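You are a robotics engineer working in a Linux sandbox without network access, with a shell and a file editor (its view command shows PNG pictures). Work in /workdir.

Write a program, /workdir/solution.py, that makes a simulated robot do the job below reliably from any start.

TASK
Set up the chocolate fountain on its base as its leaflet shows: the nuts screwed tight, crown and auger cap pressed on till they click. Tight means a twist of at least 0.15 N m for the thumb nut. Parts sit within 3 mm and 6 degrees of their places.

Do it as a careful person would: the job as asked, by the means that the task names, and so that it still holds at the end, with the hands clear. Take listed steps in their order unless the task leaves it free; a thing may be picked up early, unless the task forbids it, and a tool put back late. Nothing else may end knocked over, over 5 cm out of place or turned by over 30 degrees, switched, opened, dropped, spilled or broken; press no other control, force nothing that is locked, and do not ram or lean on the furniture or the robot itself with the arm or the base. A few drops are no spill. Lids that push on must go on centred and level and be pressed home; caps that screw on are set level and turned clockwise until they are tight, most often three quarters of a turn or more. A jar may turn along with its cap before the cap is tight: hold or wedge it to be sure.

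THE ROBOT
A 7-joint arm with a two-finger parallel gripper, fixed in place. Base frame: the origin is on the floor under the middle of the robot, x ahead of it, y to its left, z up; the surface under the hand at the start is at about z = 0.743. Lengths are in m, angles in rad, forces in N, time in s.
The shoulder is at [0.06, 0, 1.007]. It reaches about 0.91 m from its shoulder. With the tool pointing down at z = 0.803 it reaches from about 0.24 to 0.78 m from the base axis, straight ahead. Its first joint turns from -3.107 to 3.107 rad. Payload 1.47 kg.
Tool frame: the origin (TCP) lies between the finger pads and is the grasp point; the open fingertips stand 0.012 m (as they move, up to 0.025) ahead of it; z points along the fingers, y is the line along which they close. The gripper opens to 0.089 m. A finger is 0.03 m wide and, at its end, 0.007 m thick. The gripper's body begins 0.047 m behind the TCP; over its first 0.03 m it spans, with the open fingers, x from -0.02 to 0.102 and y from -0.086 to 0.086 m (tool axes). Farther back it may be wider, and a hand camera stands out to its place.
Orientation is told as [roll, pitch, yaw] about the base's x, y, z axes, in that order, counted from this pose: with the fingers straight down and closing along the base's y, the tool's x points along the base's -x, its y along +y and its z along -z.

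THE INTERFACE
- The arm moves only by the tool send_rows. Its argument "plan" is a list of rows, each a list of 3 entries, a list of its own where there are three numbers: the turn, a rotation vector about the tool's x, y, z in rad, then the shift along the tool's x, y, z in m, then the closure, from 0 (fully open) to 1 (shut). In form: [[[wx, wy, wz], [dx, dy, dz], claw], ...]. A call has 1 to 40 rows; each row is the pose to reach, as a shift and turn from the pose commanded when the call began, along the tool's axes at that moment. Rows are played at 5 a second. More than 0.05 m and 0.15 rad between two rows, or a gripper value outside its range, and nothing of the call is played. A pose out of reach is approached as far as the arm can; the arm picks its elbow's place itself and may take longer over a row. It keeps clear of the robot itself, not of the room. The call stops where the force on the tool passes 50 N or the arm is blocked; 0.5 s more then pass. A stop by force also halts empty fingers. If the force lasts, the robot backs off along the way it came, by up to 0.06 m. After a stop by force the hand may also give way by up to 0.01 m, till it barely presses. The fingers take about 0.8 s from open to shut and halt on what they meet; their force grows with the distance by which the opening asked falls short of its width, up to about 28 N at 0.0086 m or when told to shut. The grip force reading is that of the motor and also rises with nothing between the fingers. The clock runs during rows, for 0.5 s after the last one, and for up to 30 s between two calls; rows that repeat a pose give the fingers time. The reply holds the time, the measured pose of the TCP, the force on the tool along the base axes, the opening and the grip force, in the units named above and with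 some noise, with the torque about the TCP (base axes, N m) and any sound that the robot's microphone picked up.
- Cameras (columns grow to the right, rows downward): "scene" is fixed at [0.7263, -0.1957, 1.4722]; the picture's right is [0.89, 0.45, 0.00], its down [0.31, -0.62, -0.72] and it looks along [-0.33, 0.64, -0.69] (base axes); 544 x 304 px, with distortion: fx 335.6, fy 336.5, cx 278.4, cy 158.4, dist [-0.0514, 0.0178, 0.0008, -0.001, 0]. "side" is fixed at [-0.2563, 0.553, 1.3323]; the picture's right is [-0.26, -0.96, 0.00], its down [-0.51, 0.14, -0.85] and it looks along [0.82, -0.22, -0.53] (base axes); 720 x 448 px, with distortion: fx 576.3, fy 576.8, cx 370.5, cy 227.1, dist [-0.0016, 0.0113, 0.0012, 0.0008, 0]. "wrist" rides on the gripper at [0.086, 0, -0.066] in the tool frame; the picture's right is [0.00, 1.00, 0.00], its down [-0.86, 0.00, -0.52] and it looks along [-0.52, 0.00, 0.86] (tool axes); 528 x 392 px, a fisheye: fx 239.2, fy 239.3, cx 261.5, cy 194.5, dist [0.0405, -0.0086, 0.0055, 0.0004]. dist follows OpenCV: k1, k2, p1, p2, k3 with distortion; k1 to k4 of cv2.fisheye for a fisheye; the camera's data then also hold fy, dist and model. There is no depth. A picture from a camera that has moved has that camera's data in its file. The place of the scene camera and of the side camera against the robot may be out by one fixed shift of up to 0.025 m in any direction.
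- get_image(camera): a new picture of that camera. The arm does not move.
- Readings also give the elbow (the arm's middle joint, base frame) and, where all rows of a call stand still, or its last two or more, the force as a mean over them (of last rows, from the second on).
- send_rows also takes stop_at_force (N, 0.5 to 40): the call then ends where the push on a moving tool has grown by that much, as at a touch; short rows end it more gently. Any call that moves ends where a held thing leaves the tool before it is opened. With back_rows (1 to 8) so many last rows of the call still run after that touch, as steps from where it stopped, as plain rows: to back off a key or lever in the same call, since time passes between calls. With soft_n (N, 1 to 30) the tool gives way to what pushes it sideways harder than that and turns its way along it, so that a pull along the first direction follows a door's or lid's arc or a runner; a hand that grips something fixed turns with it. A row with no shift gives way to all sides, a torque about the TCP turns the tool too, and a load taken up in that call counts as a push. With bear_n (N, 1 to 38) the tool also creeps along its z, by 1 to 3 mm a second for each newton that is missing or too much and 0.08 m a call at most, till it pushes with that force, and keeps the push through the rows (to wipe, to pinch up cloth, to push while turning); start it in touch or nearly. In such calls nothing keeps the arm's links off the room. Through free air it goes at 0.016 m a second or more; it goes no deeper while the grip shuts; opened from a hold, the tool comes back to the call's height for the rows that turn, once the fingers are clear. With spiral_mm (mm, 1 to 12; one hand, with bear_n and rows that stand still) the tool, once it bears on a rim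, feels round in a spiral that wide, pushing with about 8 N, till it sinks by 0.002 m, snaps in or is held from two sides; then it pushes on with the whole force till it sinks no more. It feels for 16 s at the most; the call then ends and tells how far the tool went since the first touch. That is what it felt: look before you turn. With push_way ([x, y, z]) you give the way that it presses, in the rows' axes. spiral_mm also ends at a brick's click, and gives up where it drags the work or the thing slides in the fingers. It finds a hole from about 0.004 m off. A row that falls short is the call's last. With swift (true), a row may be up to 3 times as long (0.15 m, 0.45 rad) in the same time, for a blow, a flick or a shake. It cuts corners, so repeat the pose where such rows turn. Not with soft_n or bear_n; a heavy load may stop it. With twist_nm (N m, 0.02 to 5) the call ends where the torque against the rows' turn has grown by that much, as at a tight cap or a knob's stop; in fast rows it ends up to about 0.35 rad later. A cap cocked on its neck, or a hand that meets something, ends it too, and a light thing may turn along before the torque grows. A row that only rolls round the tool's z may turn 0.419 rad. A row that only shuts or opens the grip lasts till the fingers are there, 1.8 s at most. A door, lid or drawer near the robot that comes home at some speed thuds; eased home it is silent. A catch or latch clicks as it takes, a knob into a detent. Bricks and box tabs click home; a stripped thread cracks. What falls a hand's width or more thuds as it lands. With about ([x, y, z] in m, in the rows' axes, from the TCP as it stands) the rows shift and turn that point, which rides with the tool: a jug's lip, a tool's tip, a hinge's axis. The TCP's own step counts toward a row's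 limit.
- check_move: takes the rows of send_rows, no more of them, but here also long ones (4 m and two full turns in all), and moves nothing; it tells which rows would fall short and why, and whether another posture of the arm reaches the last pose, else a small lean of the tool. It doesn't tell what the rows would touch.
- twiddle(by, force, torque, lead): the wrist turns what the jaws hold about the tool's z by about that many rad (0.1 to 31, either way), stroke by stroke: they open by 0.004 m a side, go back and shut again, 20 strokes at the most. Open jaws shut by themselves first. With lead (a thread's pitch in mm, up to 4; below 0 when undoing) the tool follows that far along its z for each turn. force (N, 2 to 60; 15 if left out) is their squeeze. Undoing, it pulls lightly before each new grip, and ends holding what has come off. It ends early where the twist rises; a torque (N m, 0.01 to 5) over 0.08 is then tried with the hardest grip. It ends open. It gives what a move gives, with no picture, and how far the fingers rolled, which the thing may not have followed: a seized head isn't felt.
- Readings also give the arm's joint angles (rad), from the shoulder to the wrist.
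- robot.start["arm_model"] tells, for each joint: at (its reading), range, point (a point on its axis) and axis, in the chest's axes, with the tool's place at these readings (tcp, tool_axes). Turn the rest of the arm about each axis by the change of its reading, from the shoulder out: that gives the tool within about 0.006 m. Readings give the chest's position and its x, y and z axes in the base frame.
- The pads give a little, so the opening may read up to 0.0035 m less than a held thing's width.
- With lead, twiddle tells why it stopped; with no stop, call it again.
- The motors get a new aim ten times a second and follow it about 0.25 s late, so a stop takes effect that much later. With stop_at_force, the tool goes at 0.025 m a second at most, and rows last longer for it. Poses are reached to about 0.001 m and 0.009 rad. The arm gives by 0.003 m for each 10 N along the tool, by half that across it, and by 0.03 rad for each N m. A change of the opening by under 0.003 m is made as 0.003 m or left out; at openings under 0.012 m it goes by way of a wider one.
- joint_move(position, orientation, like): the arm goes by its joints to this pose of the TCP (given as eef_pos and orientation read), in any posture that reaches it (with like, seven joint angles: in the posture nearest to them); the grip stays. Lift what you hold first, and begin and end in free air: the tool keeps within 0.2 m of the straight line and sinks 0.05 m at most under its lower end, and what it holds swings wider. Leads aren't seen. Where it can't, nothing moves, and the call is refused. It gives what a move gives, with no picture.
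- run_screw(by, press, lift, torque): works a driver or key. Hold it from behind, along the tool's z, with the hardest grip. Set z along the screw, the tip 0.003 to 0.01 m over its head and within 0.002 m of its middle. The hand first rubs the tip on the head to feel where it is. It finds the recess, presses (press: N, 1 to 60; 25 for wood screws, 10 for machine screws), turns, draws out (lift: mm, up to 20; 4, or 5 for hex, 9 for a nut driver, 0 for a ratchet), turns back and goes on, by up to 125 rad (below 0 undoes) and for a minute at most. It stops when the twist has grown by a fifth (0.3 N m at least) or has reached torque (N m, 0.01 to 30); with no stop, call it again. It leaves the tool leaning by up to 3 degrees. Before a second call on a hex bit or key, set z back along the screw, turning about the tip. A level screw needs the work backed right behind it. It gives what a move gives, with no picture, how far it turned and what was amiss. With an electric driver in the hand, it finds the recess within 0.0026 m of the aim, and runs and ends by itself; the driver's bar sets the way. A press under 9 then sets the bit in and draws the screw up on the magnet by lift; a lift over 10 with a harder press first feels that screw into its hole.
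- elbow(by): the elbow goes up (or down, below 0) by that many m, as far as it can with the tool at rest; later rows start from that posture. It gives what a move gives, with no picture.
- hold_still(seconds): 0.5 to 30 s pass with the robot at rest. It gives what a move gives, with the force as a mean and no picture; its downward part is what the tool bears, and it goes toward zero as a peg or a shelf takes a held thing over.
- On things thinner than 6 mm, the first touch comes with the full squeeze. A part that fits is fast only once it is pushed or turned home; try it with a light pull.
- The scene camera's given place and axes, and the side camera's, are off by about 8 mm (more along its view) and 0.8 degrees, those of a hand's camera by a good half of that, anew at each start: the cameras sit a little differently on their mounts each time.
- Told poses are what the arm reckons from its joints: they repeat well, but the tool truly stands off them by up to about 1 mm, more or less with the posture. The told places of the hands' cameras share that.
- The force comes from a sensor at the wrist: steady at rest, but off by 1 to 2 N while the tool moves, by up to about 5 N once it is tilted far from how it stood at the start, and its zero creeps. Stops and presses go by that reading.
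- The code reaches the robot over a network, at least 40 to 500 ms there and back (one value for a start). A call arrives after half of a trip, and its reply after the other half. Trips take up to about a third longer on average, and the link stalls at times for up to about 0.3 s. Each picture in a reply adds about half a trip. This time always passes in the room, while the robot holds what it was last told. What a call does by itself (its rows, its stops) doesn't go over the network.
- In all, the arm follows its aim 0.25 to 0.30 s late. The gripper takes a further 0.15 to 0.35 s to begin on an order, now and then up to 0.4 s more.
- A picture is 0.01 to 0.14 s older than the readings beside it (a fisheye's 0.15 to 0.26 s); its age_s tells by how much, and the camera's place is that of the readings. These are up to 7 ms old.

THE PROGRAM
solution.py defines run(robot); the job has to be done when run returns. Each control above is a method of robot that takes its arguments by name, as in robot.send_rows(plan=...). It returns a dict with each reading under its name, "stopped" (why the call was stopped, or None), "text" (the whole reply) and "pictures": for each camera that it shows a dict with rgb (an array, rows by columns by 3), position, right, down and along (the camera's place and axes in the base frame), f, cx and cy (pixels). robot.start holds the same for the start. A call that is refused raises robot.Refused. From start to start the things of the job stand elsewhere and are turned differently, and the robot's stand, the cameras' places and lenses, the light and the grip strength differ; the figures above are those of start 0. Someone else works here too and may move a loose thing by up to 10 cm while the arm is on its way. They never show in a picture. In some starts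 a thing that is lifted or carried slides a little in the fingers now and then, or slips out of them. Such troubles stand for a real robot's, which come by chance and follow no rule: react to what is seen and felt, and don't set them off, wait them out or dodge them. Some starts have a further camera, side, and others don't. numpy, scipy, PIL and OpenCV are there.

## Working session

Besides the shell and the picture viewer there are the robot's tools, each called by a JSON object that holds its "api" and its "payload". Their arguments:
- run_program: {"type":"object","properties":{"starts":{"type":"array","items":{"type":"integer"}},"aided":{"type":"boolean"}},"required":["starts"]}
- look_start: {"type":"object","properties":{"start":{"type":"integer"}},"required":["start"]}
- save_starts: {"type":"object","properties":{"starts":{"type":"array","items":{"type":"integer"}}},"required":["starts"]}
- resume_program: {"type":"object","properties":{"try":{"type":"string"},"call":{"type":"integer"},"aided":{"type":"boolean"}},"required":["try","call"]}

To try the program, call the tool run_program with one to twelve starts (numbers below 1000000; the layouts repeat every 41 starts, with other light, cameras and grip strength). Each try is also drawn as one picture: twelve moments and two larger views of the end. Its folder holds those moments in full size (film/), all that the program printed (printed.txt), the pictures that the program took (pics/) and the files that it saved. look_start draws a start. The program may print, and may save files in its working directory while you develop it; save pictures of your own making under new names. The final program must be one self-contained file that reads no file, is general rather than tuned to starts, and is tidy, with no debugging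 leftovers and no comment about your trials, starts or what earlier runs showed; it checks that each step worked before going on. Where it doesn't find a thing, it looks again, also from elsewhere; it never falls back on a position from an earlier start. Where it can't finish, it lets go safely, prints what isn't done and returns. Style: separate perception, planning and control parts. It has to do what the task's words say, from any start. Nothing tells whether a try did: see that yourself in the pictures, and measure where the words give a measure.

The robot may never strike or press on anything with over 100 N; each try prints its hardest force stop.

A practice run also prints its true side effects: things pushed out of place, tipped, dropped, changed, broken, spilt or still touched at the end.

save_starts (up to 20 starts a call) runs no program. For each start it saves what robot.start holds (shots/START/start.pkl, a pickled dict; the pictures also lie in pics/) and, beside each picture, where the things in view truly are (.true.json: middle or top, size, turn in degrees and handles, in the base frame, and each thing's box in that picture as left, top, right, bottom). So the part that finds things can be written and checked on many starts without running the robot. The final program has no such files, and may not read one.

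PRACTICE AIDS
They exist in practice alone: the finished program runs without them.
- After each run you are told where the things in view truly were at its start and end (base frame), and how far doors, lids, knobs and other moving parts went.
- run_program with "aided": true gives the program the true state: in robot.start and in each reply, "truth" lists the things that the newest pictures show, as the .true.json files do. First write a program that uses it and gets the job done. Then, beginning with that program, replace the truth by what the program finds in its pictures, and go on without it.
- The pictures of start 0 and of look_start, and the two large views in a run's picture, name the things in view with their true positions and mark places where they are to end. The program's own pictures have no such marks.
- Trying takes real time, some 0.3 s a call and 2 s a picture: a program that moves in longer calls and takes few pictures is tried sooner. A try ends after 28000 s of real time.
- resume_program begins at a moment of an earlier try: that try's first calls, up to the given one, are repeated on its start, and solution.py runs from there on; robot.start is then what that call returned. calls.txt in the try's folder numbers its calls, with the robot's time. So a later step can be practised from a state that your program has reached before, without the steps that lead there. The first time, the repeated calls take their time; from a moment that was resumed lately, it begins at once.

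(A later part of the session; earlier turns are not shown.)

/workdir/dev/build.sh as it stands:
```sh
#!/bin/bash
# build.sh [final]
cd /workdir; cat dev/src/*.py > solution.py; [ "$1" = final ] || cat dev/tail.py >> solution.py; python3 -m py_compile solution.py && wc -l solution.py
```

```bash
cd /workdir && cat dev/src/20_shapes.py dev/src/33_scene.py; cat dev/L dev/T dev/V; cat dev/chaos.sh
```

```text
# ======================================================================================
# Shapes of the parts and of the hand
# ======================================================================================


def stroke(corners, spacing=2 * MM):
    """Points and directions along a chain of straight edges."""
    points, tangents = [], []
    for a, b in itertools.pairwise(np.asarray(corners, float)):
        count = max(1, round(norm(b - a) / spacing))
        points.append(a + np.outer((np.arange(count) + 0.5) / count, b - a))
        tangents.append(np.tile(unit(b - a), (count, 1)))
    return np.concatenate(points), np.concatenate(tangents)


def circle(radius, height, centre=np.zeros(3)):
    """Points and directions along a level circle."""
    angles = np.linspace(0, 2 * np.pi, int(np.clip(4.5 * radius / MM, 16, 120)), endpoint=False)
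    return centre + radius * direction(angles) + height * UP, direction(angles + np.pi / 2)


def joined(edges):
    return tuple(np.concatenate(column) for column in zip(*edges))


def tube(inner, outer, bottom, top):
    return [(inner, bottom), (outer, bottom), (outer, top), (inner, top)]


class Turned:
    """A body of revolution. The outline runs outward, up and back in, as (radius, height) in mm."""

    def __init__(self, outline, rings=(), at=(0, 0, 0), sides=True):
        self.outline = MM * np.array(outline, float)
        self.at = MM * np.array(at, float)
        self.rings = [circle(MM * radius, MM * height, self.at) for radius, height in rings]
        self.sides = sides
        self.start = self.outline
        self.run = np.roll(self.outline, -1, 0) - self.outline

    def edges(self, eye):
        """The rings, and the lines where the sides turn away from an eye."""
        eye = eye - self.at
        edges = list(self.rings)
        for (radius, height), (widening, rise) in zip(self.start, self.run):
            if not self.sides or rise < 3 * MM or radius == 0:
                continue
            cosine = (radius + widening / rise * (eye[2] - height)) / (np.hypot(*eye[:2]) + 1e-9)
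            if abs(cosine) < 0.95:
                for way in direction(heading_of(eye) + np.arccos(cosine) * np.array([-1, 1])):
                    foot = self.at + radius * way + height * UP
                    edges.append(stroke([foot, foot + widening * way + rise * UP]))
        return edges

    def hides(self, eye, points):
        """Which points lie behind this body, seen from the eye."""
        eye, rays = eye - self.at, (points - eye)[:, None]
        (radius, height), (widening, rise) = self.start.T, self.run.T
        rise = np.where(rise == 0, 1e-5, rise)
        slope = widening / rise
        at_eye, growth = radius + slope * (eye[2] - height), slope * rays[..., 2]
        a = rays[..., 0] ** 2 + rays[..., 1] ** 2 - growth ** 2
        b = rays[..., 0] * eye[0] + rays[..., 1] * eye[1] - at_eye * growth
        c = eye[0] ** 2 + eye[1] ** 2 - at_eye ** 2
        root = np.sqrt(np.maximum(b * b - a * c, 0))
        hidden = np.zeros(len(points), bool)
        for sign in (-1, 1):
            t = (sign * root - b) / (a + 1e-15)
            share = (eye[2] + t * rays[..., 2] - height) / rise
            hidden |= ((root > 0) & (t > 0) & ((1 - t) * norm(rays) > 1.5 * MM)
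                       & (share > 0) & (share < 1)).any(1)
        return hidden


class Flight:
    """The auger's screw blade. Its upper end points along x."""

    RADIUS, PITCH, BOTTOM, TOP = 13 * MM, 16 * MM, 17 * MM, 145 * MM

    def __init__(self):
        self.at = np.zeros(3)
        self.outline = np.array(tube(0, self.RADIUS, 0, self.TOP))
        angles = -np.arange(0, 2 * np.pi * (self.TOP - self.BOTTOM) / self.PITCH, 0.25)
        rim = self.RADIUS * direction(angles) + np.outer(self.TOP + angles / (2 * np.pi) * self.PITCH, UP)
        self.lines = [stroke(rim, 1), stroke([rim[0], rim[0] - [7 * MM, 0, 0]], 0.5 * MM)]

    def edges(self, eye):
        return self.lines

    def hides(self, eye, points):
        way = unit(eye - points)
        reach = 2 * self.RADIUS / np.maximum(norm(level(way)), 0.2)
        nearest = np.maximum(-(level(points) * way).sum(1) / (norm(level(way)) ** 2 + 1e-6) - reach / 2, 2 * MM)
        path = points[:, None] + (nearest[:, None] + np.outer(reach, np.linspace(0, 1, 16)))[..., None] * way[:, None]
        inside = (norm(level(path)) < self.RADIUS - 0.3 * MM) & (path[..., 2] < self.TOP) & (path[..., 2] > self.BOTTOM)
        sheet = np.floor((path[..., 2] - self.TOP) / self.PITCH - np.unwrap(heading_of(path)) / (2 * np.pi))
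        return ((np.diff(sheet) != 0) & inside[:, 1:] & inside[:, :-1]).any(1)


class Shape:
    """A part: turned bodies, further edges and a coloured face, about its upright axis."""

    MARGIN = 60  # mm round the part for which its distance is tabled

    def __init__(self, name, bodies, lines=(), period=0.0, marks=(), colour=None, skirt=(), rests=()):
        self.name, self.bodies, self.lines = name, bodies, list(lines)
        self.period = period  # the turn after which it looks the same; 0 if it is round
        self.marks = MM * np.array(marks)  # circles to search for: edges, or of the part's colour
        self.colour = colour
        self.rests = DEG * np.array(rests)  # for small parts: the tilts at which they can lie still
        outlines = [body.outline for body in bodies if not body.at.any()]
        outlines += [MM * np.array(skirt, float)] if skirt else []
        self.corners = np.concatenate(outlines)
        self.radius, self.top, self.bottom = *self.corners.max(0), self.corners[:, 1].min()
        self.middle = (self.top + self.bottom) / 2 * UP
        self._table = self._distances(outlines)

    def _distances(self, outlines):
        size = np.array([self.top - self.bottom, self.radius]) / MM + self.MARGIN
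        solid = np.zeros(size.astype(int), np.uint8)
        for outline in outlines:
            cv2.fillPoly(solid, [np.round((outline - [0, self.bottom]) / MM).astype(np.int32)], 1)
        solid = np.maximum.accumulate(solid[::-1])[::-1]
        return MM * (distance_transform_edt(solid == 0) - distance_transform_edt(solid))

    def distance(self, points):
        """How far points are from the part and all that is under it."""
        rows = np.round((points[..., 2] - self.bottom) / MM).astype(int)
        columns = np.round(np.hypot(points[..., 0], points[..., 1]) / MM).astype(int)
        distance = self._table[np.clip(rows, 0, len(self._table) - 1), np.minimum(columns, self._table.shape[1] - 1)]
        for stud in (body for body in self.bodies if body.at.any()):
            radius, top = stud.outline.max(0)
            distance = np.minimum(distance, np.maximum(norm(level(points - stud.at)) - radius - 1 * MM, points[..., 2] - top))
        return distance

    def depth(self, tilt):
        """How far its lowest point is under its middle when it is tilted."""
        return ((self.corners - self.middle[1:]) @ [np.sin(tilt), -np.cos(tilt)]).max()

    def edges(self, eye, telling=False):
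        """The edges as seen from an eye; with `telling`, only those that show how it is turned."""
        bodies = [body for body in self.bodies if not telling or body.at.any() or isinstance(body, Flight)]
        return joined(self.lines + [edge for body in bodies for edge in body.edges(eye)])

    def hides(self, eye, points):
        return np.any([body.hides(eye, points) for body in self.bodies], 0)


STUD_CIRCLE = 49.0
STUD_HEADINGS = np.array([0, 120, 240]) * DEG


def base_shape():
    """Its origin is the middle of the bowl's floor; x points to a stud."""
    bowl = Turned([(0, -72), (66, -72), (66, -3), (73, -3), (93.5, 19.5), (90.5, 21.5), (70.8, 0), (0, 0)],
                  [(70.8, 0), (90.5, 21.5), (93.5, 19.5)], sides=False)
    studs = [Turned(tube(0, 2.75, 0, 17.5), [(2.75, 0), (2.75, 17.5)], STUD_CIRCLE * way)
             for way in direction(STUD_HEADINGS)]
    shaft = Turned(tube(0, 5, 0, 10), [(5, 0), (5, 10)])
    square = Turned(tube(0, 4, 10, 24), sides=False)
    return Shape("base", [bowl, shaft, square] + studs, period=120 * DEG, marks=[(70.8, 0), (93.5, 19.5)])


def auger_shape():
    core = Turned([(0, 0), (9, 0), (9, 16), (5, 16), (5, 146), (3, 146), (3, 161), (2, 162), (0, 162)],
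                  [(9, 0), (5, 146), (3, 161)])
    return Shape("auger", [core, Flight()], period=360 * DEG, marks=[(8, 138), (6, 75)], colour="white")


def tower_shape():
    """x points along one of its feet."""
    heights, radii = [12, 50, 78, 106, 134, 157], [26.1, 23.8, 21.6, 19.4, 17.1]
    wall = [(radius, heights[k + end]) for k, radius in enumerate(radii) for end in (0, 1)]
    ledges = [(radius - 0.3, height) for radius, height in wall[1:-1:2]]
    body = Turned([(14.2, 12)] + wall + [(16.2, 158), (14.2, 158)], [wall[0], (16.2, 158), (14.2, 158)] + ledges)
    lines = []
    for heading in STUD_HEADINGS:
        turn = rotation(heading * UP)
        for side in (-1, 1):
            foot = [(38, 8.5 * side, 3.5), (55, 8.5 * side, 3.5), (59, 5 * side, 3.5), (59, 0, 3.5)]
            lines.append(stroke(MM * np.array(foot) @ turn.T, 1.3 * MM))
        lines.append(circle(3.3 * MM, 3.5 * MM, STUD_CIRCLE * MM * turn[:, 0]))
    return Shape("tower", [body], lines, 120 * DEG, marks=[(14.2, 158), (16.5, 158), (19.2, 134)],
                 skirt=[(0, 0), (60, 0), (60, 4), (38, 4), (28, 20), (0, 20)])


def tier_shape(name, bore, collar, rim):
    """The skirt mirrors what is round it, so only the collar's edges are relied on."""
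    skirt = [(rim - 1.5, 0), (rim, 1), ((2 * rim + collar) / 3, 9.5), (collar, 17)]
    rings = [(collar, 17), (collar, 27), (bore, 27), (bore, 15.4)]
    return Shape(name, [Turned(skirt + rings[1:], rings)], marks=rings[1:3])


BASE = base_shape()
SEAL = Shape("shaft seal", [Turned(tube(5.2, 11, 0, 10), [(11, 0), (11, 10), (5.2, 10), (5.2, 0)])],
             marks=[(8, 10)], colour="red", rests=[0, 90])
AUGER = auger_shape()
TOWER = tower_shape()
NUT = Shape("thumb nut", [Turned([(3.1, 0), (7.5, 0), (7.5, 6), (10.6, 6), (10.6, 16), (3.1, 16)],
                                 [(3.1, 0), (7.5, 0), (10.6, 6), (10.4, 16), (3.1, 16)])],
            marks=[(7, 16)], colour="dark", rests=[0, 54, 90, 180])
SCREEN = Shape("crumb screen", [Turned(tube(66.5, 69.5, 0, 24), tube(66.5, 69.5, 0, 24))],
               marks=[(66.5, 24), (69.5, 24)])
TIERS = [tier_shape("largest tier", 24.3, 27.7, 61), tier_shape("large tier", 22.1, 25.4, 52),
         tier_shape("small tier", 19.9, 23.2, 43), tier_shape("smallest tier", 17.7, 21, 35)]
CROWN = Shape("crown", [Turned([(17.5, 0), (21, 0), (21, 8), (28, 20), (28, 22), (25.2, 22), (17.6, 11), (9.9, 11),
                                (9.9, 8), (17.5, 8)], [(28, 22), (25.2, 22), (17.6, 11), (9.9, 11)], sides=False)],
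              marks=[(28, 22), (9.9, 11)])
CAP = Shape("auger cap", [Turned([(0, 0), (8.5, 0), (8.5, 4.2), (12.9, 4.2), (12.9, 25.2), (7, 27.2), (0, 28)],
                                 [(4.3, 0), (8.5, 0), (12.9, 4.2), (12.9, 25.2)])],
            marks=[(8, 27)], colour="white", rests=[0, 90, 180])
CAP_BOSS = Shape("cap's boss", [Turned(tube(0, 8.5, 0, 1), [(4.3, 0), (8.5, 0)])])
SMALL = [CAP, SEAL, NUT]

FULL_OPENING = 0.0888
EMPTY = 1.2 * MM  # shut fingers that read less hold nothing


def tip_reach(width):
    """How far the fingertips stand ahead of the TCP at an opening."""
    swing = 0.035465 - (FULL_OPENING - width) / 2
    return np.sqrt(0.055 ** 2 - swing ** 2) - 0.029939


def hand_boxes(width):
    """The hand as boxes in the tool frame: (lowest corner, highest corner) of each."""
    pad, tip = width / 2 / MM, tip_reach(width) / MM
    knuckle = 57 + 0.66 * pad
    finger = [((-16, pad, tip - 40), (16, pad + 7, tip)),
              ((-9, pad + 7, tip - 40), (9, pad + 14, tip - 10)),
              ((-20, pad, tip - 56), (20, pad + 24, tip - 34)),
              ((-20, max(pad - 22, 0), -60), (20, pad + 32, tip - 48)),
              ((-12, pad, -75), (12, knuckle, -38))]
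    other = [((x0, -y1, z0), (x1, -y0, z1)) for (x0, y0, z0), (x1, y1, z1) in finger]
    body = [((-24, -52, -80), (24, 52, -46)), ((-31, -52, -120), (31, 52, -80)),
            ((-38, -52, -190), (38, 52, -120)), ((-57, -16, -120), (-31, 16, -82))]
    camera = [((78, -14, -101), (112, 14, -66)), ((55, -10, -118), (85, 10, -88)),
              ((31, -10, -130), (58, 10, -105))]
    return MM * np.array(finger + other + body + camera, float)


class Scene:
    """What is known of the table: the mat, the loose parts, and the fountain as far as it is built."""

    def __init__(self):
        self.mat = None  # its y axis points away from the robot
        self.mat_colour = None
        self.loose = []
        self.built = []
        self.unknown = 0.0  # how far up to beware of parts that have not been found
        self.stale = False  # whether a loose part is known to have been moved

    @property
    def things(self):
        return self.built + self.loose

    @property
    def base(self):
        return self.built[0]

    def find(self, shape):
        return [thing for thing in self.loose if thing.shape is shape]

    def missing(self, wanted):
        """Those of the wanted shapes (a list, with repeats) that are not among the loose parts."""
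        return [shape for k, shape in enumerate(wanted) if wanted[:k].count(shape) >= len(self.find(shape))]

    def beware_of(self, shapes):
        self.unknown = max((shape.top + 0.02 for shape in shapes), default=0.0)

    def top_view(self, views, border=BORDER):
        return TopView(views, self.mat, MAT_SIZE + 2 * border, self.mat_colour)

    def bowl_view(self, views):
        return TopView(views, Pose(self.base.pose.p), np.array([0.15, 0.15]), self.mat_colour, self.built)

    def others(self, *things):
        return [thing for thing in self.things if thing not in things]

    def distance(self, points, ignore=()):
        """How far points are from the table and the parts, up to about 6 cm."""
        local = self.mat.inverse() @ points
        on_mat = (np.abs(local[..., :2]) < MAT_SIZE / 2 - 0.03).all(-1)
        distance = np.minimum(local[..., 2] + np.where(on_mat, 3 * MM, MAT_THICKNESS + 3 * MM), 0.06)
        for thing in self.others(*ignore):
            offsets = points - thing.pose.p
            reach = thing.shape.radius + 0.05 + thing.shape.top * np.sin(thing.pose.tilt)
            near = (np.abs(offsets[..., 0]) < reach) & (np.abs(offsets[..., 1]) < reach)
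            distance[near] = np.minimum(distance[near], thing.distance(points[near]))
        return distance

    def surroundings(self, points):
        """How far points are from where unknown things may stand: on the mat, beside it and behind it."""
        x, y, z = np.moveaxis(self.mat.inverse() @ points, -1, 0)
        beside = np.clip(1.5 * (np.abs(x) - MAT_SIZE[0] / 2 - 0.03), 0, 0.11)
        behind = np.clip(1.8 * (y - MAT_SIZE[1] / 2 - 0.04), 0, 0.28)
        height = np.maximum(np.maximum(beside, behind), self.unknown)
        return np.where(height > 0, 0.55 * (z - height), 0.06)


#!/bin/bash
# L run [from to] : log without robot calls ; with from/to: all lines of those call numbers
f=$(ls -d /workdir/runs/$1* | head -1)/log.txt
if [ -z "$2" ]; then grep -vE '^ *[0-9]+ +[0-9.]+ +(\. |view|[<>] travel|< (bring|release|pick))' $f | cut -c1-${W:-200} | sed 's/  */ /g'
else awk -v a=$2 -v b=${3:-99999} '$1>=a && $1<=b' $f | cut -c1-${W:-200} | sed 's/  */ /g'; fi
#!/bin/bash
# T run n start... : n lines before each trouble
r=$1; n=$2; shift; shift
for s in "$@"; do echo "== $s"; grep -vE '^ *[0-9]+ +[0-9.]+ +(\. |view|[<>] (travel|recover|lower_to|lift_clear|refind)|< (bring|release|pick)|> (survey|sits|fit_next))' /workdir/runs/${r}_start$s/log.txt | sed 's/  */ /g; s/ cpu[0-9]*//; s/<[a-z ]*\[[^>]*> -> //; s/ [0-9.]* \([=<>T]\)/ \1/' | grep -B$n TROUBLE | grep -v '^--' | cut -c1-${W:-130}; done 2>&1 | head -${H:-90}
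#!/usr/bin/env python3
# V run cols scale [plain] [crop=x0,y0,x1,y1] k...   -> tmp/a.png
exec(open('/workdir/dev/lib.py').read())
a=sys.argv[1:]; run,cols,sc=a[0],int(a[1]),float(a[2]); a=a[3:]; plain='plain' in a; a=[x for x in a if x!='plain']; crop=None
if a[0].startswith('crop='): crop=[int(int(x)*sc) for x in a.pop(0)[5:].split(',')]
ims=[]
for k in a:
    r,k=k.split(':') if ':' in k else (run,k)
    v=lv(r,int(k)); im=full(v,scale=sc,plain=plain)
    if crop: im=im[crop[1]:crop[3],crop[0]:crop[2]].copy(); cv2.putText(im,f"v{v.k} c{v.d['call']}",(3,14),0,.45,(0,255,255))
    ims.append(im)
sheet(ims,cols)
#!/bin/bash
# chaos.sh "{'auger':1}" stop setbacks seed
cd /workdir; dev/build.sh; echo "CHAOS=$1; CHAOS_STOP=$2; CHAOS_SETBACKS=$3; CHAOS_SEED=${4:-0}" >> solution.py; cat dev/tail_chaos.py >> solution.py; python3 -m py_compile solution.py
```

```bash
cd /workdir && cat dev/src/42_planner.py
```

```text
def hand_points(width, spacing):
    """Points on the edges of the hand's boxes and on their forward faces."""
    points = []
    for low, high in hand_boxes(width):
        gap = spacing if high[2] > -0.05 else 1.6 * spacing
        ticks = [np.linspace(a, b, int((b - a) / gap) + 2) for a, b in zip(low, high)]
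        grid = np.stack(np.meshgrid(*ticks), -1).reshape(-1, 3)
        points.append(grid[(np.isclose(grid, low) | np.isclose(grid, high)).any(1)])
    return np.concatenate(points)


def part_points(shape):
    """Points round a part's outline and on its underside."""
    heights = np.linspace(shape.bottom, shape.top, int((shape.top - shape.bottom) / 0.02) + 2)
    radii = np.arange(0, shape.radius + MM, MM)
    points = [circle(radius, shape.bottom)[0][::4] for radius in np.arange(4 * MM, shape.radius - 5 * MM, 12 * MM)]
    for height in heights:
        inside = radii[shape.distance(np.outer(radii, [1, 0, 0]) + height * UP) <= 1.5 * MM]
        points.append(circle(inside.max(initial=0), height)[0][::4])
    return np.concatenate(points)


def righting_lean(axis):
    """The tool's lean at which a direction in the tool frame points up."""
    return np.arctan2(axis[0], -axis[2])


class Grip:
    """How a part is held between the pads, which lie along its axis. Lengths are in mm.

    `foot` is the height on the part at which the fingertips end, `wall` the radius of a wall
    that is pinched instead of the whole part, and `leans` the tool's angles to the part's axis.
    """

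    def __init__(self, width, foot, leans, squeeze=0.0, wall=0.0, across=None, lift=40, release=9):
        self.width, self.foot, self.squeeze, self.wall, self.lift = MM * np.array([width, foot, squeeze, wall, lift])
        self.leans, self.across = DEG * np.array(leans), across
        self.opening, self.release = self.width + 13 * MM, self.width + release * MM

    def variants(self, leans=None):
        """Tool poses in the part's frame, the preferred first."""
        for lean in self.leans if leans is None else leans:
            across = MM * (self.across or -18 * np.clip(lean / (52 * DEG), -1, 1))
            dip = (16 * MM + across * np.sign(lean)) * np.sin(abs(lean))
            axes = attitude(0, lean)
            for side in sorted({-self.wall, self.wall}):
                yield Pose([0, side, self.foot + dip] - axes @ [across, 0, tip_reach(self.width)], axes)

    def holds(self, width):
        return max(self.width - 5 * MM, EMPTY) < width < self.width + 2.5 * MM

    def centred(self, in_hand):
        """A part's pose in the tool frame, after the pads have squared and centred it."""
        axis = in_hand.axis
        squared = in_hand.turned(np.cross(axis, unit(axis * [1, 0, 1])), in_hand @ (self.foot * UP))
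        return squared.shifted([0, self.wall * np.sign(squared.p[1]) - squared.p[1], 0])


GRIPS = {
    SEAL: Grip(22, 1.8, [0, 12, -12, -24, 24], squeeze=18.5),
    AUGER: Grip(26, 104, [15, 31, 0, 45, -15], lift=60),
    TOWER: Grip(34, 137, [31, 15, 45, 0, 55]),
    NUT: Grip(21.5, 2.2, [-20], across=-5, release=6.5),
    SCREEN: Grip(3, 13.5, [45, 53], wall=68, release=7),
    TIERS[0]: Grip(55.5, 17.5, [55, 62]),
    TIERS[1]: Grip(51, 17.5, [55, 45, 62]),
    TIERS[2]: Grip(46.5, 17.5, [45, 55, 35]),
    TIERS[3]: Grip(42, 17.5, [35, 45, 25, 55]),
    CROWN: Grip(56, 8, [25, 10, 40, 0, -15]),
    CAP: Grip(25.5, 15.5, [25, 10, 40, 0, -15]),
}
HEADINGS = np.arange(0, 360, 10) * DEG
LEANS = (-30 * DEG, 65 * DEG)  # between these the hand clears the table
SPARE_LEANS = DEG * np.array([0, 15, -10, 30, -28, 42, 55])  # for parts that are hemmed in
RIM_OPENING = 19 * MM
ARM_STRETCH = 10 * MM  # how far the arm gives before the base starts to slide
PRESS_OPENING = 12.5 * MM
UPRIGHT_REACH = 0.657  # how far from the shoulder the hand can stand upright over the fountain
PIN_TOP = 172  # mm over the bowl's floor: the top of the seated auger


class Seat:
    """Where a part belongs on the base. Lengths are in mm over the bowl's floor.

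    `stops` are the heights at which the part halts on its way down, to be aimed, and `slack`
    is how much too high it may be let go. It fits again after a turn by `period`, and the arm
    needs `leeway` to turn it either way.
    """

    def __init__(self, base, shape, height, stops, slack=4, stud=None, period=0.0, leeway=0.0):
        self.base, self.shape, self.stud, self.period, self.leeway = base, shape, stud, period, leeway
        self.slack = slack * MM
        self.heights = MM * (np.array(stops) - height)
        self.place = Pose(height * MM * UP)
        if stud is not None:
            self.place = upright([0, 0, 0], stud) @ self.place.shifted([STUD_CIRCLE * MM, 0, 0])

    @property
    def pose(self):
        return self.base.pose @ self.place

    def turn(self, angle):
        self.place = self.place @ upright([0, 0, 0], angle)

    def holds(self, thing):
        offset, tolerance = thing.pose.p - self.pose.p, {AUGER: 4, NUT: 3}.get(self.shape, 2.3) * MM
        return norm(level(offset)) < 2.5 * MM and abs(offset[2]) < tolerance and thing.pose.tilt < 5 * DEG

    def is_under(self, thing):
        """Whether a part has been seen on this seat, if not right down on it."""
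        return thing.share > 0.3 and norm(level(thing.pose.p - self.pose.p)) < 4 * MM


class Planner:
    """Chooses poses and ways that the arm can take and that touch nothing."""

    def __init__(self, kinematics, scene):
        self.kinematics, self.scene = kinematics, scene

    def room(self, joints, points, ignore=()):
        """For each posture: the room that points on the tool, and the arm's links, have to the
        parts and the table, and to the surroundings."""
        p, R, axes, hinges = self.kinematics.forward(joints)
        links = np.stack([p - back * R[:, :, 2] for back in (0.2, 0.25)]
                         + [hinges[:, 4] - back * axes[:, 4] for back in (0, 0.07, 0.14, 0.21)]
                         + [hinges[:, 5] + side * axes[:, 5] for side in (-0.03, 0.03)], 1)
        cloud = np.concatenate([p[:, None] + points @ R.transpose(0, 2, 1), links], 1)
        radii = np.r_[np.zeros(len(points)), np.full(links.shape[1], 0.045)]
        to_parts = self.scene.distance(cloud, ignore)
        to_parts[:, len(points):] += np.where(to_parts[:, len(points):] > 0.055, 1, 0)
        return (to_parts - radii).min(1), (self.scene.surroundings(cloud) - radii + (radii > 0) * 0.02).min(1)

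    def costs(self, tools, width, rises=(), ignore=(), margin=1.5 * MM):
        """How bad each tool pose is, with the poses straight above it; and its joint angles."""
        joints, cost = self.kinematics.inverse(tools)
        above = joints
        for rise in rises:
            below = above
            above, more = self.kinematics.inverse([tool.shifted(rise * UP) for tool in tools], below)
            cost += np.where(np.abs(above - below).max(1) < 1.0, more / len(rises), np.inf)
        able = np.flatnonzero(np.isfinite(cost))
        if len(able):
            to_parts, to_surroundings = self.room(joints[able], hand_points(width, 7 * MM), ignore)
            cost[able] += np.where(to_parts > margin, np.clip(1 - (to_parts - margin) / 0.012, 0, None) ** 2 * 2, np.inf)
            cost[able] += np.clip(1 - to_surroundings / 0.015, 0, None) ** 2
        return cost, joints

    def best(self, tools, width, rises=(), ignore=(), extra=0.0, margin=1.5 * MM):
        """The index of the best tool pose."""
        cost = self.costs(tools, width, rises, ignore, margin)[0] + extra
        if not np.isfinite(cost.min()):
            raise Trouble("the hand cannot get there")
        return cost.argmin()

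    def viewpoint(self, target, distance, slant, heading=None, ignore=()):
        """A tool pose from which the camera sees a point, looking `slant` off the vertical."""
        outward = self.kinematics.outward(target)
        tools, extra = [], []
        for turn, change, back in itertools.product(np.arange(-165, 180, 15) * DEG, np.arange(-2, 3) * 9 * DEG, (1, 1.3)):
            sight = np.sin(slant + change) * direction(outward + turn) - np.cos(slant + change) * UP
            eye = target - back * distance * sight
            if any(other.hides(eye, target[None])[0] for other in self.scene.others(*ignore)
                   if norm(np.cross(sight, other.pose.p - eye)) < 0.2):
                continue
            axes = attitude(outward + turn, slant + change + CAMERA_PITCH - 12 * DEG)
            tools.append(Pose(eye - axes @ CAMERA_MOUNT.p, axes))
            wanted = 0.3 * turn ** 2 if heading is None else 2 * wrap(outward + turn - heading) ** 2
            extra.append(wanted + (change / (15 * DEG)) ** 2 + 5 * (back - 1))
        if not tools:
            raise Trouble("the place is hidden")
        return tools[self.best(tools, FULL_OPENING, extra=np.array(extra), margin=15 * MM)]

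    def _placing_costs(self, seat, tool_on_part, turns, thing, margin):
        """How bad it is to put a part down turned by each angle."""
        width = GRIPS[seat.shape].release
        rises = np.linspace(0, seat.heights[0], 3)[1:]
        return np.mean([self.costs([pose @ tool_on_part for pose in spun(seat.pose, turns + leeway)],
                                   width, rises, [thing], margin)[0]
                        for leeway in sorted({-seat.leeway, 0.0, seat.leeway})], 0)

    def _swing_costs(self, picks, places):
        """How bad it is to turn the hand between each tool pose of one list and each of another."""
        before, after = (np.array([wrap(heading_of(tool.R[:, 1]) + np.pi / 2 - self.kinematics.outward(tool.p))
                                   for tool in tools]) for tools in (picks, places))
        return (0.1 + 0.5 * np.sin(picks[0].tilt)) * np.abs(before[:, None] - after)

    def _picking_costs(self, thing, tools, near, unlike):
        """How bad each tool pose on a loose part is, also for the camera's sight on the way down."""
        grip = GRIPS[thing.shape]
        cost = self.costs(tools, grip.opening, [grip.lift, grip.lift + 0.03], [thing])[0]
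        hand = hand_points(grip.opening, 14 * MM)  # even beside the mat, it should keep above the mat's top
        cost += [max(TABLE_Z - (tool @ hand)[:, 2].min(), 0) / MM for tool in tools]
        eyes = np.array([tool @ CAMERA_MOUNT.p for tool in tools])
        spots = thing.pose @ circle(*thing.shape.marks[0])[0]
        close = [other for other in self.scene.others(thing) if norm(level(other.pose.p - thing.pose.p)) < 0.2]
        for spot, rise in itertools.product(spots[::len(spots) // 3 + 1], (0.025, grip.lift + 0.03)):
            cost += 1.5 * np.any([other.hides(spot, eyes + rise * UP) for other in close], 0)
        if near:
            cost += [3 * near.gap(tool)[1] + 20 * near.gap(tool)[0] for tool in tools]
        for tried in unlike:
            cost += [2 * np.exp(-norm(np.divide(tried.gap(tool), (0.03, 25 * DEG))) ** 2) for tool in tools]
        return cost

    def grasp(self, thing, seat=None, near=None, unlike=()):
        """The tool's pose on a loose part; if possible one in which it can also be put on its seat.

        A grasp is preferred that is like the pose `near`, and not like those in `unlike`.
        """
        if thing.toppled:
            return self._grasp_toppled(thing, near, unlike)
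        grip = GRIPS[thing.shape]
        period = seat.period if seat and seat.period else HEADINGS[1]
        matching = np.where(np.abs(wrap(HEADINGS[:, None] - HEADINGS, period)) < DEG, 0, np.inf)
        least, tool = np.inf, None
        for handicap, leans in ((0, grip.leans), (20, SPARE_LEANS)):
            for rank, variant in enumerate(grip.variants(leans) if least > handicap else ()):
                picks = [pose @ variant for pose in spun(thing.pose, HEADINGS)]
                cost = self._picking_costs(thing, picks, near, unlike) + handicap + 0.15 * rank
                if seat and cost.min() < least:
                    swings = self._swing_costs(picks, [pose @ variant for pose in spun(seat.pose, HEADINGS)])
                    placing = self._placing_costs(seat, variant, HEADINGS, thing, -0.5 * MM)
                    cost += np.minimum((matching + swings + placing).min(1), 50)
                if cost.min() < least:
                    least, tool = cost.min(), picks[cost.argmin()]
        if not tool:
            raise Trouble(f"the hand cannot get at the {thing.shape.name}")
        return tool

    def can_take(self, thing, without=()):
        """Whether the hand can get at a part, or could if some other parts were gone."""
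        loose = self.scene.loose
        self.scene.loose = [other for other in loose if other not in without]
        try:
            self.grasp(thing)
        except Trouble:
            return False
        finally:
            self.scene.loose = loose
        return True

    def first_to_take(self, things):
        """One of the things that the hand can get at, else what hems the first one in: a neighbour or the base."""
        for thing in filter(self.can_take, things):
            return thing
        thing, base = things[0], self.scene.base
        near = [other for other in self.scene.loose if other not in things and norm(other.pose.p - thing.pose.p) < 0.2]
        if not self.can_take(thing, near):
            under_bowl = thing.middle[2] < base.pose.p[2] and norm(level(thing.middle - base.pose.p)) < BASE.radius + 0.04
            return base if under_bowl else thing

        def rank(other):
            gap = norm(other.pose.p - thing.pose.p) - other.shape.radius - 0.3 * other.shape.top
            return not self.can_take(thing, [other]), other.shape is AUGER, gap

        return min(filter(self.can_take, near), key=rank, default=thing)

    def _grasp_toppled(self, thing, near, unlike):
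        """The tool's pose across a toppled part, such that leaning the hand stands it up best."""
        grip, pose = GRIPS[thing.shape], thing.pose
        waists = {NUT: [11], AUGER: [120, 100, 80, 60]}.get(thing.shape, [thing.shape.middle[2] / MM])
        turns = HEADINGS if pose.tilt > 165 * DEG else DEG * np.array([0, 15, 165, 180, 195, 345])
        tools, extra = [], []
        for waist, turn, lean, across in itertools.product(pose @ np.outer(waists, MM * UP), turns,
                                                           DEG * np.array([-28, -20, -10, 0, 15, 30]),
                                                           MM * np.array([-8, 0, 7])):
            def corner_dip(lean):
                return 16 * MM * abs(np.sin(lean)) + across * np.sin(lean)

            height = waist[2] - thing.middle[2] + thing.shape.depth(pose.tilt) - 1.5 * MM
            axes, deep = attitude(heading_of(pose.axis) + turn, lean), min((height - corner_dip(lean)) / np.cos(lean), 9 * MM)
            if deep > 1 * MM:
                axis = pose.axis @ axes
                end = np.clip(righting_lean(axis), *LEANS)
                tools.append(Pose(waist - axes @ [across, 0, tip_reach(grip.width) - deep], axes))
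                extra.append(abs(righting_lean(axis) - end) / (10 * DEG) + (corner_dip(end) - deep) / (6 * MM)
                             + 8 * abs(axis[1]) + abs(norm(waist - pose.p) - MM * waists[0]) / 0.04)
        cost = self._picking_costs(thing, tools, near, unlike) + extra if tools else [np.inf]
        if not np.isfinite(np.min(cost)):
            raise Trouble(f"the hand cannot get at the toppled {thing.shape.name}")
        return tools[np.argmin(cost)]

    def turn_for(self, seat, in_hand, thing):
        """By how much to turn a seat, so that the arm can put the held part on it; None if it cannot."""
        turns, tool = np.arange(0, 2 * np.pi - DEG, seat.period or HEADINGS[1]), in_hand.inverse()
        cost = self._placing_costs(seat, tool, turns, thing, -3.5 * MM)
        cost += self._swing_costs([thing.pose @ tool], [pose @ tool for pose in spun(seat.pose, turns)])[0]
        return turns[cost.argmin()] if np.isfinite(cost.min()) else None

    def parking(self, thing, in_hand):
        """A tool pose that stands the held part on a roomy spot of the mat, as upright as may be."""
        x, y = np.meshgrid(np.arange(-0.24, 0.25, 0.015), np.arange(-0.14, 0.15, 0.015))
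        spots = self.scene.mat @ np.c_[x.ravel(), y.ravel(), 0 * x.ravel()]
        room = np.min([norm(level(spots - other.middle)) - other.shape.radius for other in self.scene.things], 0)
        room = np.minimum(room - thing.shape.radius, 0.05) - 0.03 * np.abs(norm(level(spots - self.kinematics.shoulder)) - 0.48)
        order = [k for k in np.argsort(-room)[:20] if room[k] > 0]
        if not order:
            raise Trouble(f"there is no room for the {thing.shape.name}")
        width, axes = GRIPS[thing.shape].release, attitude(0, np.clip(righting_lean(in_hand.axis), *LEANS))
        lowest = (np.r_[hand_points(width, 14 * MM), in_hand @ part_points(thing.shape)] @ axes[2]).min()
        tool = Pose(-level(axes @ (in_hand @ thing.shape.middle)) - lowest * UP, axes)
        tools = [upright(spots[k], heading) @ tool for k in order for heading in HEADINGS[::2]]
        return tools[self.best(tools, width, [0.04], extra=np.repeat(-100 * room[order], len(HEADINGS[::2])))]

    def fingertips_over(self, point, in_funnel=False):
        """A tool pose, as upright as may be, with the fingertips a little over a point.

        A leaning hand stands off, so that its push still goes through the point.
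        """
        tools, extra = [], []
        for lean, heading in itertools.product(DEG * np.array([0, 1.5, 3, 5, 10, 15]), HEADINGS):
            axes, off = attitude(heading, lean), 14 * MM * lean if in_funnel else 12 * MM * bool(lean)
            tools.append(Pose(point + 8 * MM * UP - axes @ [-off, 0, tip_reach(PRESS_OPENING)], axes))
            extra.append(lean / DEG)
        return tools[self.best(tools, PRESS_OPENING, extra=np.array(extra), margin=-5 * MM)]

    def stroke(self, stud):
        """The first and last heading between which the hand can turn a nut on a stud."""
        grip, headings = GRIPS[NUT], np.arange(52, -53, -4) * DEG
        tools = [pose @ next(grip.variants()) for pose in spun(stud, headings)]
        cost, joints = self.costs(tools, grip.release, [0.025], self.scene.things)
        first, best = 0, (0.0, 0.0)
        for last in range(len(headings)):
            if not np.isfinite(cost[last]):
                first = last + 1
            elif np.abs(joints[last] - joints[max(last - 1, first)]).max() > 0.4:
                first = last
            elif headings[first] - headings[last] > best[0] - best[1]:
                best = (headings[first], headings[last])
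        return best

    def rim_path(self, angle, place):
        """Tool poses that pinch the bowl's rim and draw the base round and to a place.

        The turn is cut short if need be. Also gives the pose in which the base will end.
        """
        slope, options = 47.5 * DEG, []
        for heading, side in itertools.product(HEADINGS, (-1, 1)):
            out = direction(heading)
            along, across = -np.cos(slope) * out - np.sin(slope) * UP, side * np.cross(UP, out)
            pinch = Pose(92 * MM * out + 20.5 * MM * UP - 5 * MM * along, np.c_[across, np.cross(along, across), along])
            stations = self._base_stations(out, angle, place)
            clear = pinch.shifted(-0.04 * along)
            stretch = ARM_STRETCH * unit(stations[-1].p - stations[0].p) * (abs(angle) < 15 * DEG)
            tools = [stations[0] @ clear] + [station @ pinch for station in stations[:-1]]
            tools += [stations[-1].shifted(stretch) @ pinch, stations[-1] @ clear]
            crowded = any(norm(level(thing.pose.p - station.p)) < 0.07 + thing.shape.radius
                          for thing in self.scene.loose for station in stations)
            options.append((tools, stations[-1], (norm(level(stations[-1].p - place)) / 0.02) ** 2 + 20 * crowded))
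        cost, joints = self.costs([tool for option in options for tool in option[0]], RIM_OPENING, [0.03], self.scene.built)
        smooth = np.abs(np.diff(joints.reshape(len(options), -1, 7), axis=1)).max((1, 2)) < 0.8
        cost = np.where(smooth, cost.reshape(len(options), -1).mean(1), np.inf) + [option[2] for option in options]
        if cost.min() > 8 and abs(angle) > 25 * DEG:
            return self.rim_path(0.75 * angle, place)
        if not np.isfinite(cost.min()):
            raise Trouble("the base cannot be turned")
        return options[cost.argmin()][:2]

    def _base_stations(self, out, angle, place):
        """Poses of the base as it is drawn by the rim at `out`: it slides, turns, and slides again.

        Drawn sideways, it turns about a point on its other side; drawn in or out, it only slides.
        """
        base, pivot = self.scene.base.pose, -35 * MM * out
        turned = base.turned(angle * UP, base @ pivot)
        ways = np.array([base.R @ out, turned.R @ out])
        slides = np.clip(np.linalg.solve(ways @ ways.T + 0.15 * np.eye(2), ways @ (place - turned.p)), -0.03, 0.03)
        slid = base.shifted(slides[0] * ways[0])
        stations = [base] + [slid.turned(part * UP, slid @ pivot) for part in np.linspace(0, angle, 6)]
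        return stations + [stations[-1].shifted(slides[1] * ways[1])]

    def resting_pose(self, tool, turn):
        """A high pose near the robot, that far round it from the tool."""
        joints = np.array([[self.kinematics.outward(tool.p) + turn, -0.2, 0, 1.6, 0, 1.35, 0]])
        p, R = self.kinematics.forward(joints)[:2]
        return Pose(p[0], R[0]), joints[0]

    def route(self, start, start_joints, goal, width, held=None):
        """Poses from start to goal: straight up, over by the joints, and straight down."""
        points = hand_points(width, 14 * MM)
        if held:
            points = np.r_[points, start.inverse() @ (held.pose @ part_points(held.shape))]
        goal_joints, cost = self.kinematics.inverse([goal])
        if not np.isfinite(cost[0]):
            raise Trouble("the hand cannot get there")
        rises = [0, 0.02, 0.05, 0.09, 0.14, 0.19, 0.24, 0.30, 0.36]
        ups = self._column(start, self.kinematics.plain(start, start_joints), rises)
        downs = self._column(goal, goal_joints[0], rises)
        ends = np.minimum(*self.room(np.array([ups[0], downs[0]]), points))
        best = (-np.inf, None)
        pairs = sorted(itertools.product(range(len(ups)), range(len(downs))),
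                       key=lambda pair: max(start.p[2] + rises[pair[0]], goal.p[2] + rises[pair[1]]) + 0.004 * sum(pair))
        for detour, (a, b) in itertools.product((None, self._arch, self._retreat), pairs):
            path = self._between([ups[a]] + ([detour(ups[a], downs[b])] if detour else []) + [downs[b]])
            path, tilt = self._kept_upright(path, held.pose.axis @ start.R) if held else (path, 0.0)
            places = self.kinematics.forward(path)[0]
            needed = np.minimum(0.022, np.minimum(
                ends[0] - 2 * MM + 0.5 * norm(places - start.p), ends[1] - 2 * MM + 0.5 * norm(places - goal.p)))
            spare = min((np.minimum(*self.room(path, points)) - needed).min(), 0.0)
            if spare > -0.012 and spare - 0.02 * tilt > best[0]:
                best = (spare - 0.02 * tilt, (a, b, path))
            if best[0] == 0:
                break
        if best[1] is None:
            raise Trouble("there is no free way")
        a, b, path = best[1]
        over = [Pose(p, R) for p, R in zip(*self.kinematics.forward(path)[:2])]
        corners = [start] + 2 * [start.shifted(rises[a] * UP)] + over[1:-1] + [goal.shifted(rises[b] * UP), goal]
        return [pose for here, there in itertools.pairwise(corners) for pose in line(here, there, 0.045, 0.14)]

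    def _column(self, tool, joints, rises):
        """Postures for a pose and those above it, as far up as the arm reaches."""
        column = [joints]
        for rise in rises[1:]:
            joints, cost = self.kinematics.inverse([tool.shifted(rise * UP)], column[-1])
            if not np.isfinite(cost[0]):
                break
            column.append(joints[0])
        return column

    def _kept_upright(self, path, axis):
        """Bends a path, so that a held part tilts little more on the way than at the ends.

        Where the arm cannot do that, the path stays. Also gives the tilt that is then too much.
        """
        p, R = self.kinematics.forward(path)[:2]
        tilts = np.arccos(np.clip((R @ axis)[:, 2], -1, 1))
        excess = np.clip(tilts - max(tilts[0], tilts[-1]) - 8 * DEG, 0, None)
        if not excess.any():
            return path, 0.0
        righted = rotation(excess[:, None] * unit(np.cross(R @ axis, UP))) @ R
        joints, cost = self.kinematics.inverse([Pose(*pose) for pose in zip(p, righted)], path)
        if np.isfinite(cost[excess > 0]).all() and np.abs(np.diff(joints, axis=0)).max() < 0.5:
            return joints, 0.0
        return path, excess.max()

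    def _arch(self, a, b):
        """A posture half way between two others, a little higher than both and nearer to the robot."""
        middle = (a + b) / 2
        p, R = self.kinematics.forward(np.array([middle, a, b]))[:2]
        top = p[0] + (p[1:, 2].max() + 0.02 - p[0, 2]) * UP - 0.05 * direction(self.kinematics.outward(p[0]))
        joints, cost = self.kinematics.inverse([Pose(top, R[0])], middle)
        return joints[0] if np.isfinite(cost[0]) else middle

    @staticmethod
    def _retreat(a, b):
        """A high posture near the robot, half way between two others."""
        middle = (a + b) / 2
        return np.array([middle[0], -0.3, 0, 1.65, 0, 1.3, middle[6]])

    def _between(self, stations):
        path = [stations[0]]
        for a, b in itertools.pairwise(stations):
            p, R = self.kinematics.forward(np.linspace(a, b, 9))[:2]
            gaps = np.array([Pose(p[k], R[k]).gap(Pose(p[k + 1], R[k + 1])) for k in range(8)])
            path += list(np.linspace(a, b, int(8 * (gaps / [0.04, 0.125]).max()) + 2)[1:])
```

```bash
cd /workdir && W=170 dev/L 039_start82 | grep -n -B6 -A6 TROUBLE | head -50; echo; W=170 dev/L 039_start92 | grep -B8 -A4 TROUBLE | head -40
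```

```text
223- 512 1301.3 > come_down P[509.4 153.6 855.7]h100/63 0.0640
224- 512 1301.3 < come_down cpu0
225- 515 1308.1 = refit <large tier [507. 165.3 743.6] t0.8 s0.70> -> <large tier [507.8 164.1 743.2] t0.4 s0.78> True
226- 519 1314.2 = refit <large tier [507.8 164.1 743.2] t0.4 s0.78> -> <large tier [508.1 164.2 743.4] t0.6 s0.78> True
227- 521 1319.6 > close_on <<run_path>.Grip object at 0x7fcdad1b87c0>
228- 522 1321.8 < close_on True cpu0
229: 523 1323.7 TROUBLE pick the large tier did not come up: stopped in row 6: the held thing left the tool; the commanded pose is now the measured one
230- 523 1323.7 > recover
231- 526 1329.1 < recover cpu0
232- 526 1329.1 > fit_next
233- 526 1329.1 > survey [large tier small tier smallest tier crown auger cap]
234- 542 1360.1 = fit_fountain <base [554.6 433.3 815.6] t0.0 y41.9 s0.62> -> <base [553.9 433.7 815.7] t0.0 y41.9 s0.62> 0.5640
235- 542 1360.1 = fit_fountain <base [553.4 433.5 815.6] t0.0 y41.9 s0.62> -> <base [553.9 433.7 815.7] t0.0 y41.9 s0.62> 0.5641
--
337- 662 1617.5 = refit <auger cap [314.9 310.4 743.7] t2.0 s0.80> -> <auger cap [315.6 311. 743.6] t1.7 s0.95> True
338- 666 1623.7 = refit <auger cap [315.6 311. 743.6] t1.7 s0.95> -> <auger cap [315.4 310.9 743.6] t1.9 s0.89> True
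339- 668 1629.2 > close_on <<run_path>.Grip object at 0x7fcdad19d400>
340- 669 1630.9 < close_on True cpu0
341- 672 1634.6 = fit_held <auger cap [314.8 310.8 783.1] t2.0 s0.89> -> <auger cap [314.7 310.9 782.8] t2.4 s0.64> 0.6374
342- 672 1634.6 > bring seat[554.1 433.9 972.5]
343: 673 1638.3 TROUBLE travel the auger cap left the fingers
344- 673 1638.3 > recover
345- 676 1643.9 < recover cpu0
346- 676 1643.9 > fit_next
347- 676 1643.9 > survey [auger cap]
348- 693 1679.4 = fit_fountain <base [554.1 433.9 815.2] t0.0 y41.9 s0.62> -> <base [553.7 433.8 814.9] t0.0 y41.9 s0.62> 0.5937
349- 693 1679.4 = fit_fountain <base [553.2 433.8 815.2] t0.0 y41.9 s0.62> -> <base [553.7 433.8 814.9] t0.0 y41.9 s0.62> 0.5935
--
352- 693 1679.4 < fallen_onto cpu0
353- 693 1679.4 > pick <auger cap [393.2 361. 755.7] t87.5 s0.62> seat[553.7 433.8 972.2]
354- 693 1679.4 > come_down P[414.6 356.8 842.3]h-21/0 0.0385
355- 693 1679.4 < come_down cpu0
356- 696 1692.6 = refit <auger cap [393.2 361. 755.7] t87.5 s0.62> -> <auger cap [400.1 361.5 752.7] t75.3 s0.70> True
357- 699 1697.6 = refit <auger cap [400.1 361.5 752.7] t75.3 s0.70> -> <auger cap [400.1 361.5 752.7] t75.3 s0.00> False
358: 699 1697.6 TROUBLE pick the auger cap is no longer where it was
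359- 699 1697.6 > recover
360- 702 1703.9 < recover cpu0
361- 702 1703.9 > fit_next
362- 702 1703.9 > survey [auger cap]
363- 717 1734.7 = fit_fountain <base [553.7 433.8 814.9] t0.0 y41.9 s0.62> -> <base [553.7 433.8 815.1] t0.0 y41.9 s0.62> 0.5971
364- 717 1734.7 = fit_fountain <base [553.2 433.8 814.9] t0.0 y41.9 s0.62> -> <base [553.7 433.8 815.1] t0.0 y41.9 s0.62> 0.5976
--
382- 748 1805.0 < survey [<base [553.6 434. 815. ] t0.0 y41.9 s0.62> <shaft seal [553.6 434. 815. ] t0.0 s0.74> <auger [553.6 434. 825. ] t0.0 y-51.5 s0.62> <tower [553
383- 748 1805.0 > pick <auger cap [236.1 448.2 769.9] t178.3 s0.78> seat[553.6 434. 972.3]
384- 748 1805.0 > come_down P[238.1 466.3 842.6]h83/28 0.0385
385- 748 1805.0 < come_down cpu0
386- 753 1821.3 = refit <auger cap [236.1 448.2 769.9] t178.3 s0.78> -> <auger cap [236.7 449. 770.4] t178.9 s0.63> True
387- 756 1826.5 = refit <auger cap [236.7 449. 770.4] t178.9 s0.63> -> <auger cap [236.7 449. 770.4] t178.9 s0.00> False
388: 756 1826.5 TROUBLE pick the auger cap is no longer where it was
389- 756 1826.5 > recover

 128 246.7 < sits True cpu0
 128 246.7 < fit_next DONE 3 cpu4
 128 246.7 > fit_next
 128 246.7 > pick <thumb nut [585.2 465.4 743.1] t3.3 s0.80> None
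 128 246.7 > come_down P[574.4 470.6 844.8]h160/18 0.0345
 128 246.7 < come_down cpu0
 132 255.2 = refit <thumb nut [585.2 465.4 743.1] t3.3 s0.80> -> <thumb nut [586.5 465.4 743.4] t0.1 s0.69> True
 135 258.9 = refit <thumb nut [586.5 465.4 743.4] t0.1 s0.69> -> <thumb nut [586.5 465.4 743.4] t0.1 s0.00> False
 135 258.9 TROUBLE pick the thumb nut is no longer where it was
 135 258.9 > recover
 138 264.3 < recover cpu0
 138 264.3 > fit_next
 138 264.3 > survey [thumb nut thumb nut thumb nut crumb screen largest tier large tier small tier smallest tier crown auger cap]
--
 391 869.6 = fit_fountain <base [636.1 339. 816.2] t0.0 y120.7 s0.72> -> <base [636.4 339.1 815.9] t0.0 y123.2 s0.72> 0.6617
 391 869.6 < refind_fountain cpu3
 391 869.6 < turn_base cpu3
 391 869.6 > pick <thumb nut [795.7 -2.5 756.3] t115.7 s0.39> None
 391 869.6 > come_down P[777.2 14.6 840.3]h137/20 0.0345
 391 869.6 < come_down cpu0
 395 879.8 = refit <thumb nut [795.7 -2.5 756.3] t115.7 s0.39> -> <thumb nut [794. -1.5 758. ] t131.6 s0.52> True
 398 883.5 = refit <thumb nut [794. -1.5 758. ] t131.6 s0.52> -> <thumb nut [794. -1.5 758. ] t131.6 s0.00> False
 398 883.5 TROUBLE pick the thumb nut is no longer where it was
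 398 883.5 > recover
 401 888.6 < recover cpu0
 401 888.6 > fit_next
 401 888.6 > survey [thumb nut crumb screen largest tier large tier small tier smallest tier crown auger cap]
--
 417 916.3 < survey [<base [636.1 338.8 816.3] t0.0 y123.5 s0.72> <shaft seal [636.1 338.8 816.3] t0.0 s0.84> <auger [636.1 338.8 826.3] t0.0 y39.6 s0.59> <tower [636
 417 916.3 > fallen_onto seat[609. 379.7 820.3]
 417 916.3 < fallen_onto cpu0
 417 916.3 > pick <thumb nut [798.3 -1.5 756.6] t116.9 s0.44> None
 417 916.3 > come_down P[781. 16.8 840.4]h133/20 0.0345
 417 916.3 < come_down cpu0
 421 940.7 = refit <thumb nut [798.3 -1.5 756.6] t116.9 s0.44> -> <thumb nut [789.3 7. 746.1] t47.7 s0.36> True
 425 945.8 = refit <thumb nut [789.3 7. 746.1] t47.7 s0.36> -> <thumb nut [789.3 7. 746.1] t47.7 s0.00> False
 425 945.8 TROUBLE pick the thumb nut is no longer where it was
 425 945.8 > recover
 428 950.9 < recover cpu0
 428 950.9 > fit_next
```

```bash
cd /workdir && W=150 dev/L 039_start82 668 680 | grep -E 'view|TROUBLE' ; W=150 dev/L 039_start82 676 693 | grep view | head -3; python3 dev/resume.py 039_start82 85 13
```

```text
 672 1634.6 view 84
 673 1638.3 TROUBLE travel the auger cap left the fingers
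 679 1653.2 view 85
 679 1653.2 view 85
 682 1658.8 view 86
 685 1664.0 view 87
2652 solution.py
call 679 ['base', 'shaft seal', 'auger', 'tower', 'thumb nut', 'thumb nut', 'thumb nut', 'crumb screen', 'largest tier', 'large tier', 'small tier', 'smallest tier', 'crown']
```

{"api": "resume_program", "payload": {"try": "039_start82", "call": 676, "aided": true}}

```text
start 82: the program ran to its end; ended at 2276 s after 263 calls; force stops 0; side effects: cf cap on the floor; picture: runs/040_start82/film.png
truly, at the start (base frame, m): fountain base middle [0.536, 0.45, 0.791], turned -47.0 degrees; shaft seal middle [0.325, 0.567, 0.748], turned 16.0 degrees; fountain auger middle [0.38, 0.497, 0.824], turned -45.0 degrees; fountain tower middle [0.427, 0.649, 0.822], turned 94.0 degrees; crumb screen middle [0.258, 0.471, 0.755], turned -44.0 degrees; largest tier middle [0.712, 0.314, 0.756], turned -47.0 degrees; large tier middle [0.508, 0.165, 0.756], turned -120.0 degrees; small tier middle [0.584, 0.27, 0.756], turned -42.0 degrees; smallest tier middle [0.435, 0.287, 0.756], turned -23.0 degrees; thumb nut middle [0.369, 0.546, 0.751], turned 115.0 degrees; thumb nut middle [0.644, 0.378, 0.751], turned 31.0 degrees; thumb nut middle [0.383, 0.225, 0.75], turned 119.0 degrees; fountain crown middle [0.369, 0.379, 0.754], turned 96.0 degrees; auger cap middle [0.316, 0.31, 0.757], turned -53.0 degrees; lantern cell middle [0.649, 0.058, 0.774], turned -45.0 degrees; lantern cell middle [0.697, 0.106, 0.774], turned -45.0 degrees
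truly, at the end (base frame, m): fountain base middle [0.554, 0.434, 0.791], turned -48.0 degrees; shaft seal middle [0.554, 0.434, 0.82], turned -12.0 degrees; fountain auger middle [0.554, 0.434, 0.906], turned -47.0 degrees; fountain tower middle [0.543, 0.438, 0.894], turned 72.0 degrees; crumb screen middle [0.555, 0.435, 0.827], turned -69.0 degrees; largest tier middle [0.555, 0.435, 0.865], turned -25.0 degrees; large tier middle [0.555, 0.435, 0.894], turned -94.0 degrees; small tier middle [0.555, 0.434, 0.921], turned -30.0 degrees; smallest tier middle [0.555, 0.434, 0.947], turned -22.0 degrees; thumb nut middle [0.59, 0.467, 0.827], turned -81.0 degrees; thumb nut middle [0.564, 0.386, 0.827], turned -19.0 degrees; fountain crown middle [0.555, 0.434, 0.975], turned 88.0 degrees; auger cap middle [0.218, -0.675, 0.013], turned -125.0 degrees; lantern cell middle [0.649, 0.058, 0.774], turned -45.0 degrees; lantern cell middle [0.697, 0.106, 0.774], turned -45.0 degrees; lantern cell middle [0.697, 0.01, 0.774], turned -45.0 degrees
Once more: the auger cap left the fingers.
Once more: the auger cap is not to be found.
Once more: the auger cap is not to be found.
Once more: the auger cap is not to be found.
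Once more: the auger cap is not to be found.
Once more: the auger cap is not to be found.
stop at 12
time 2275.3 calls 263 views 68
```

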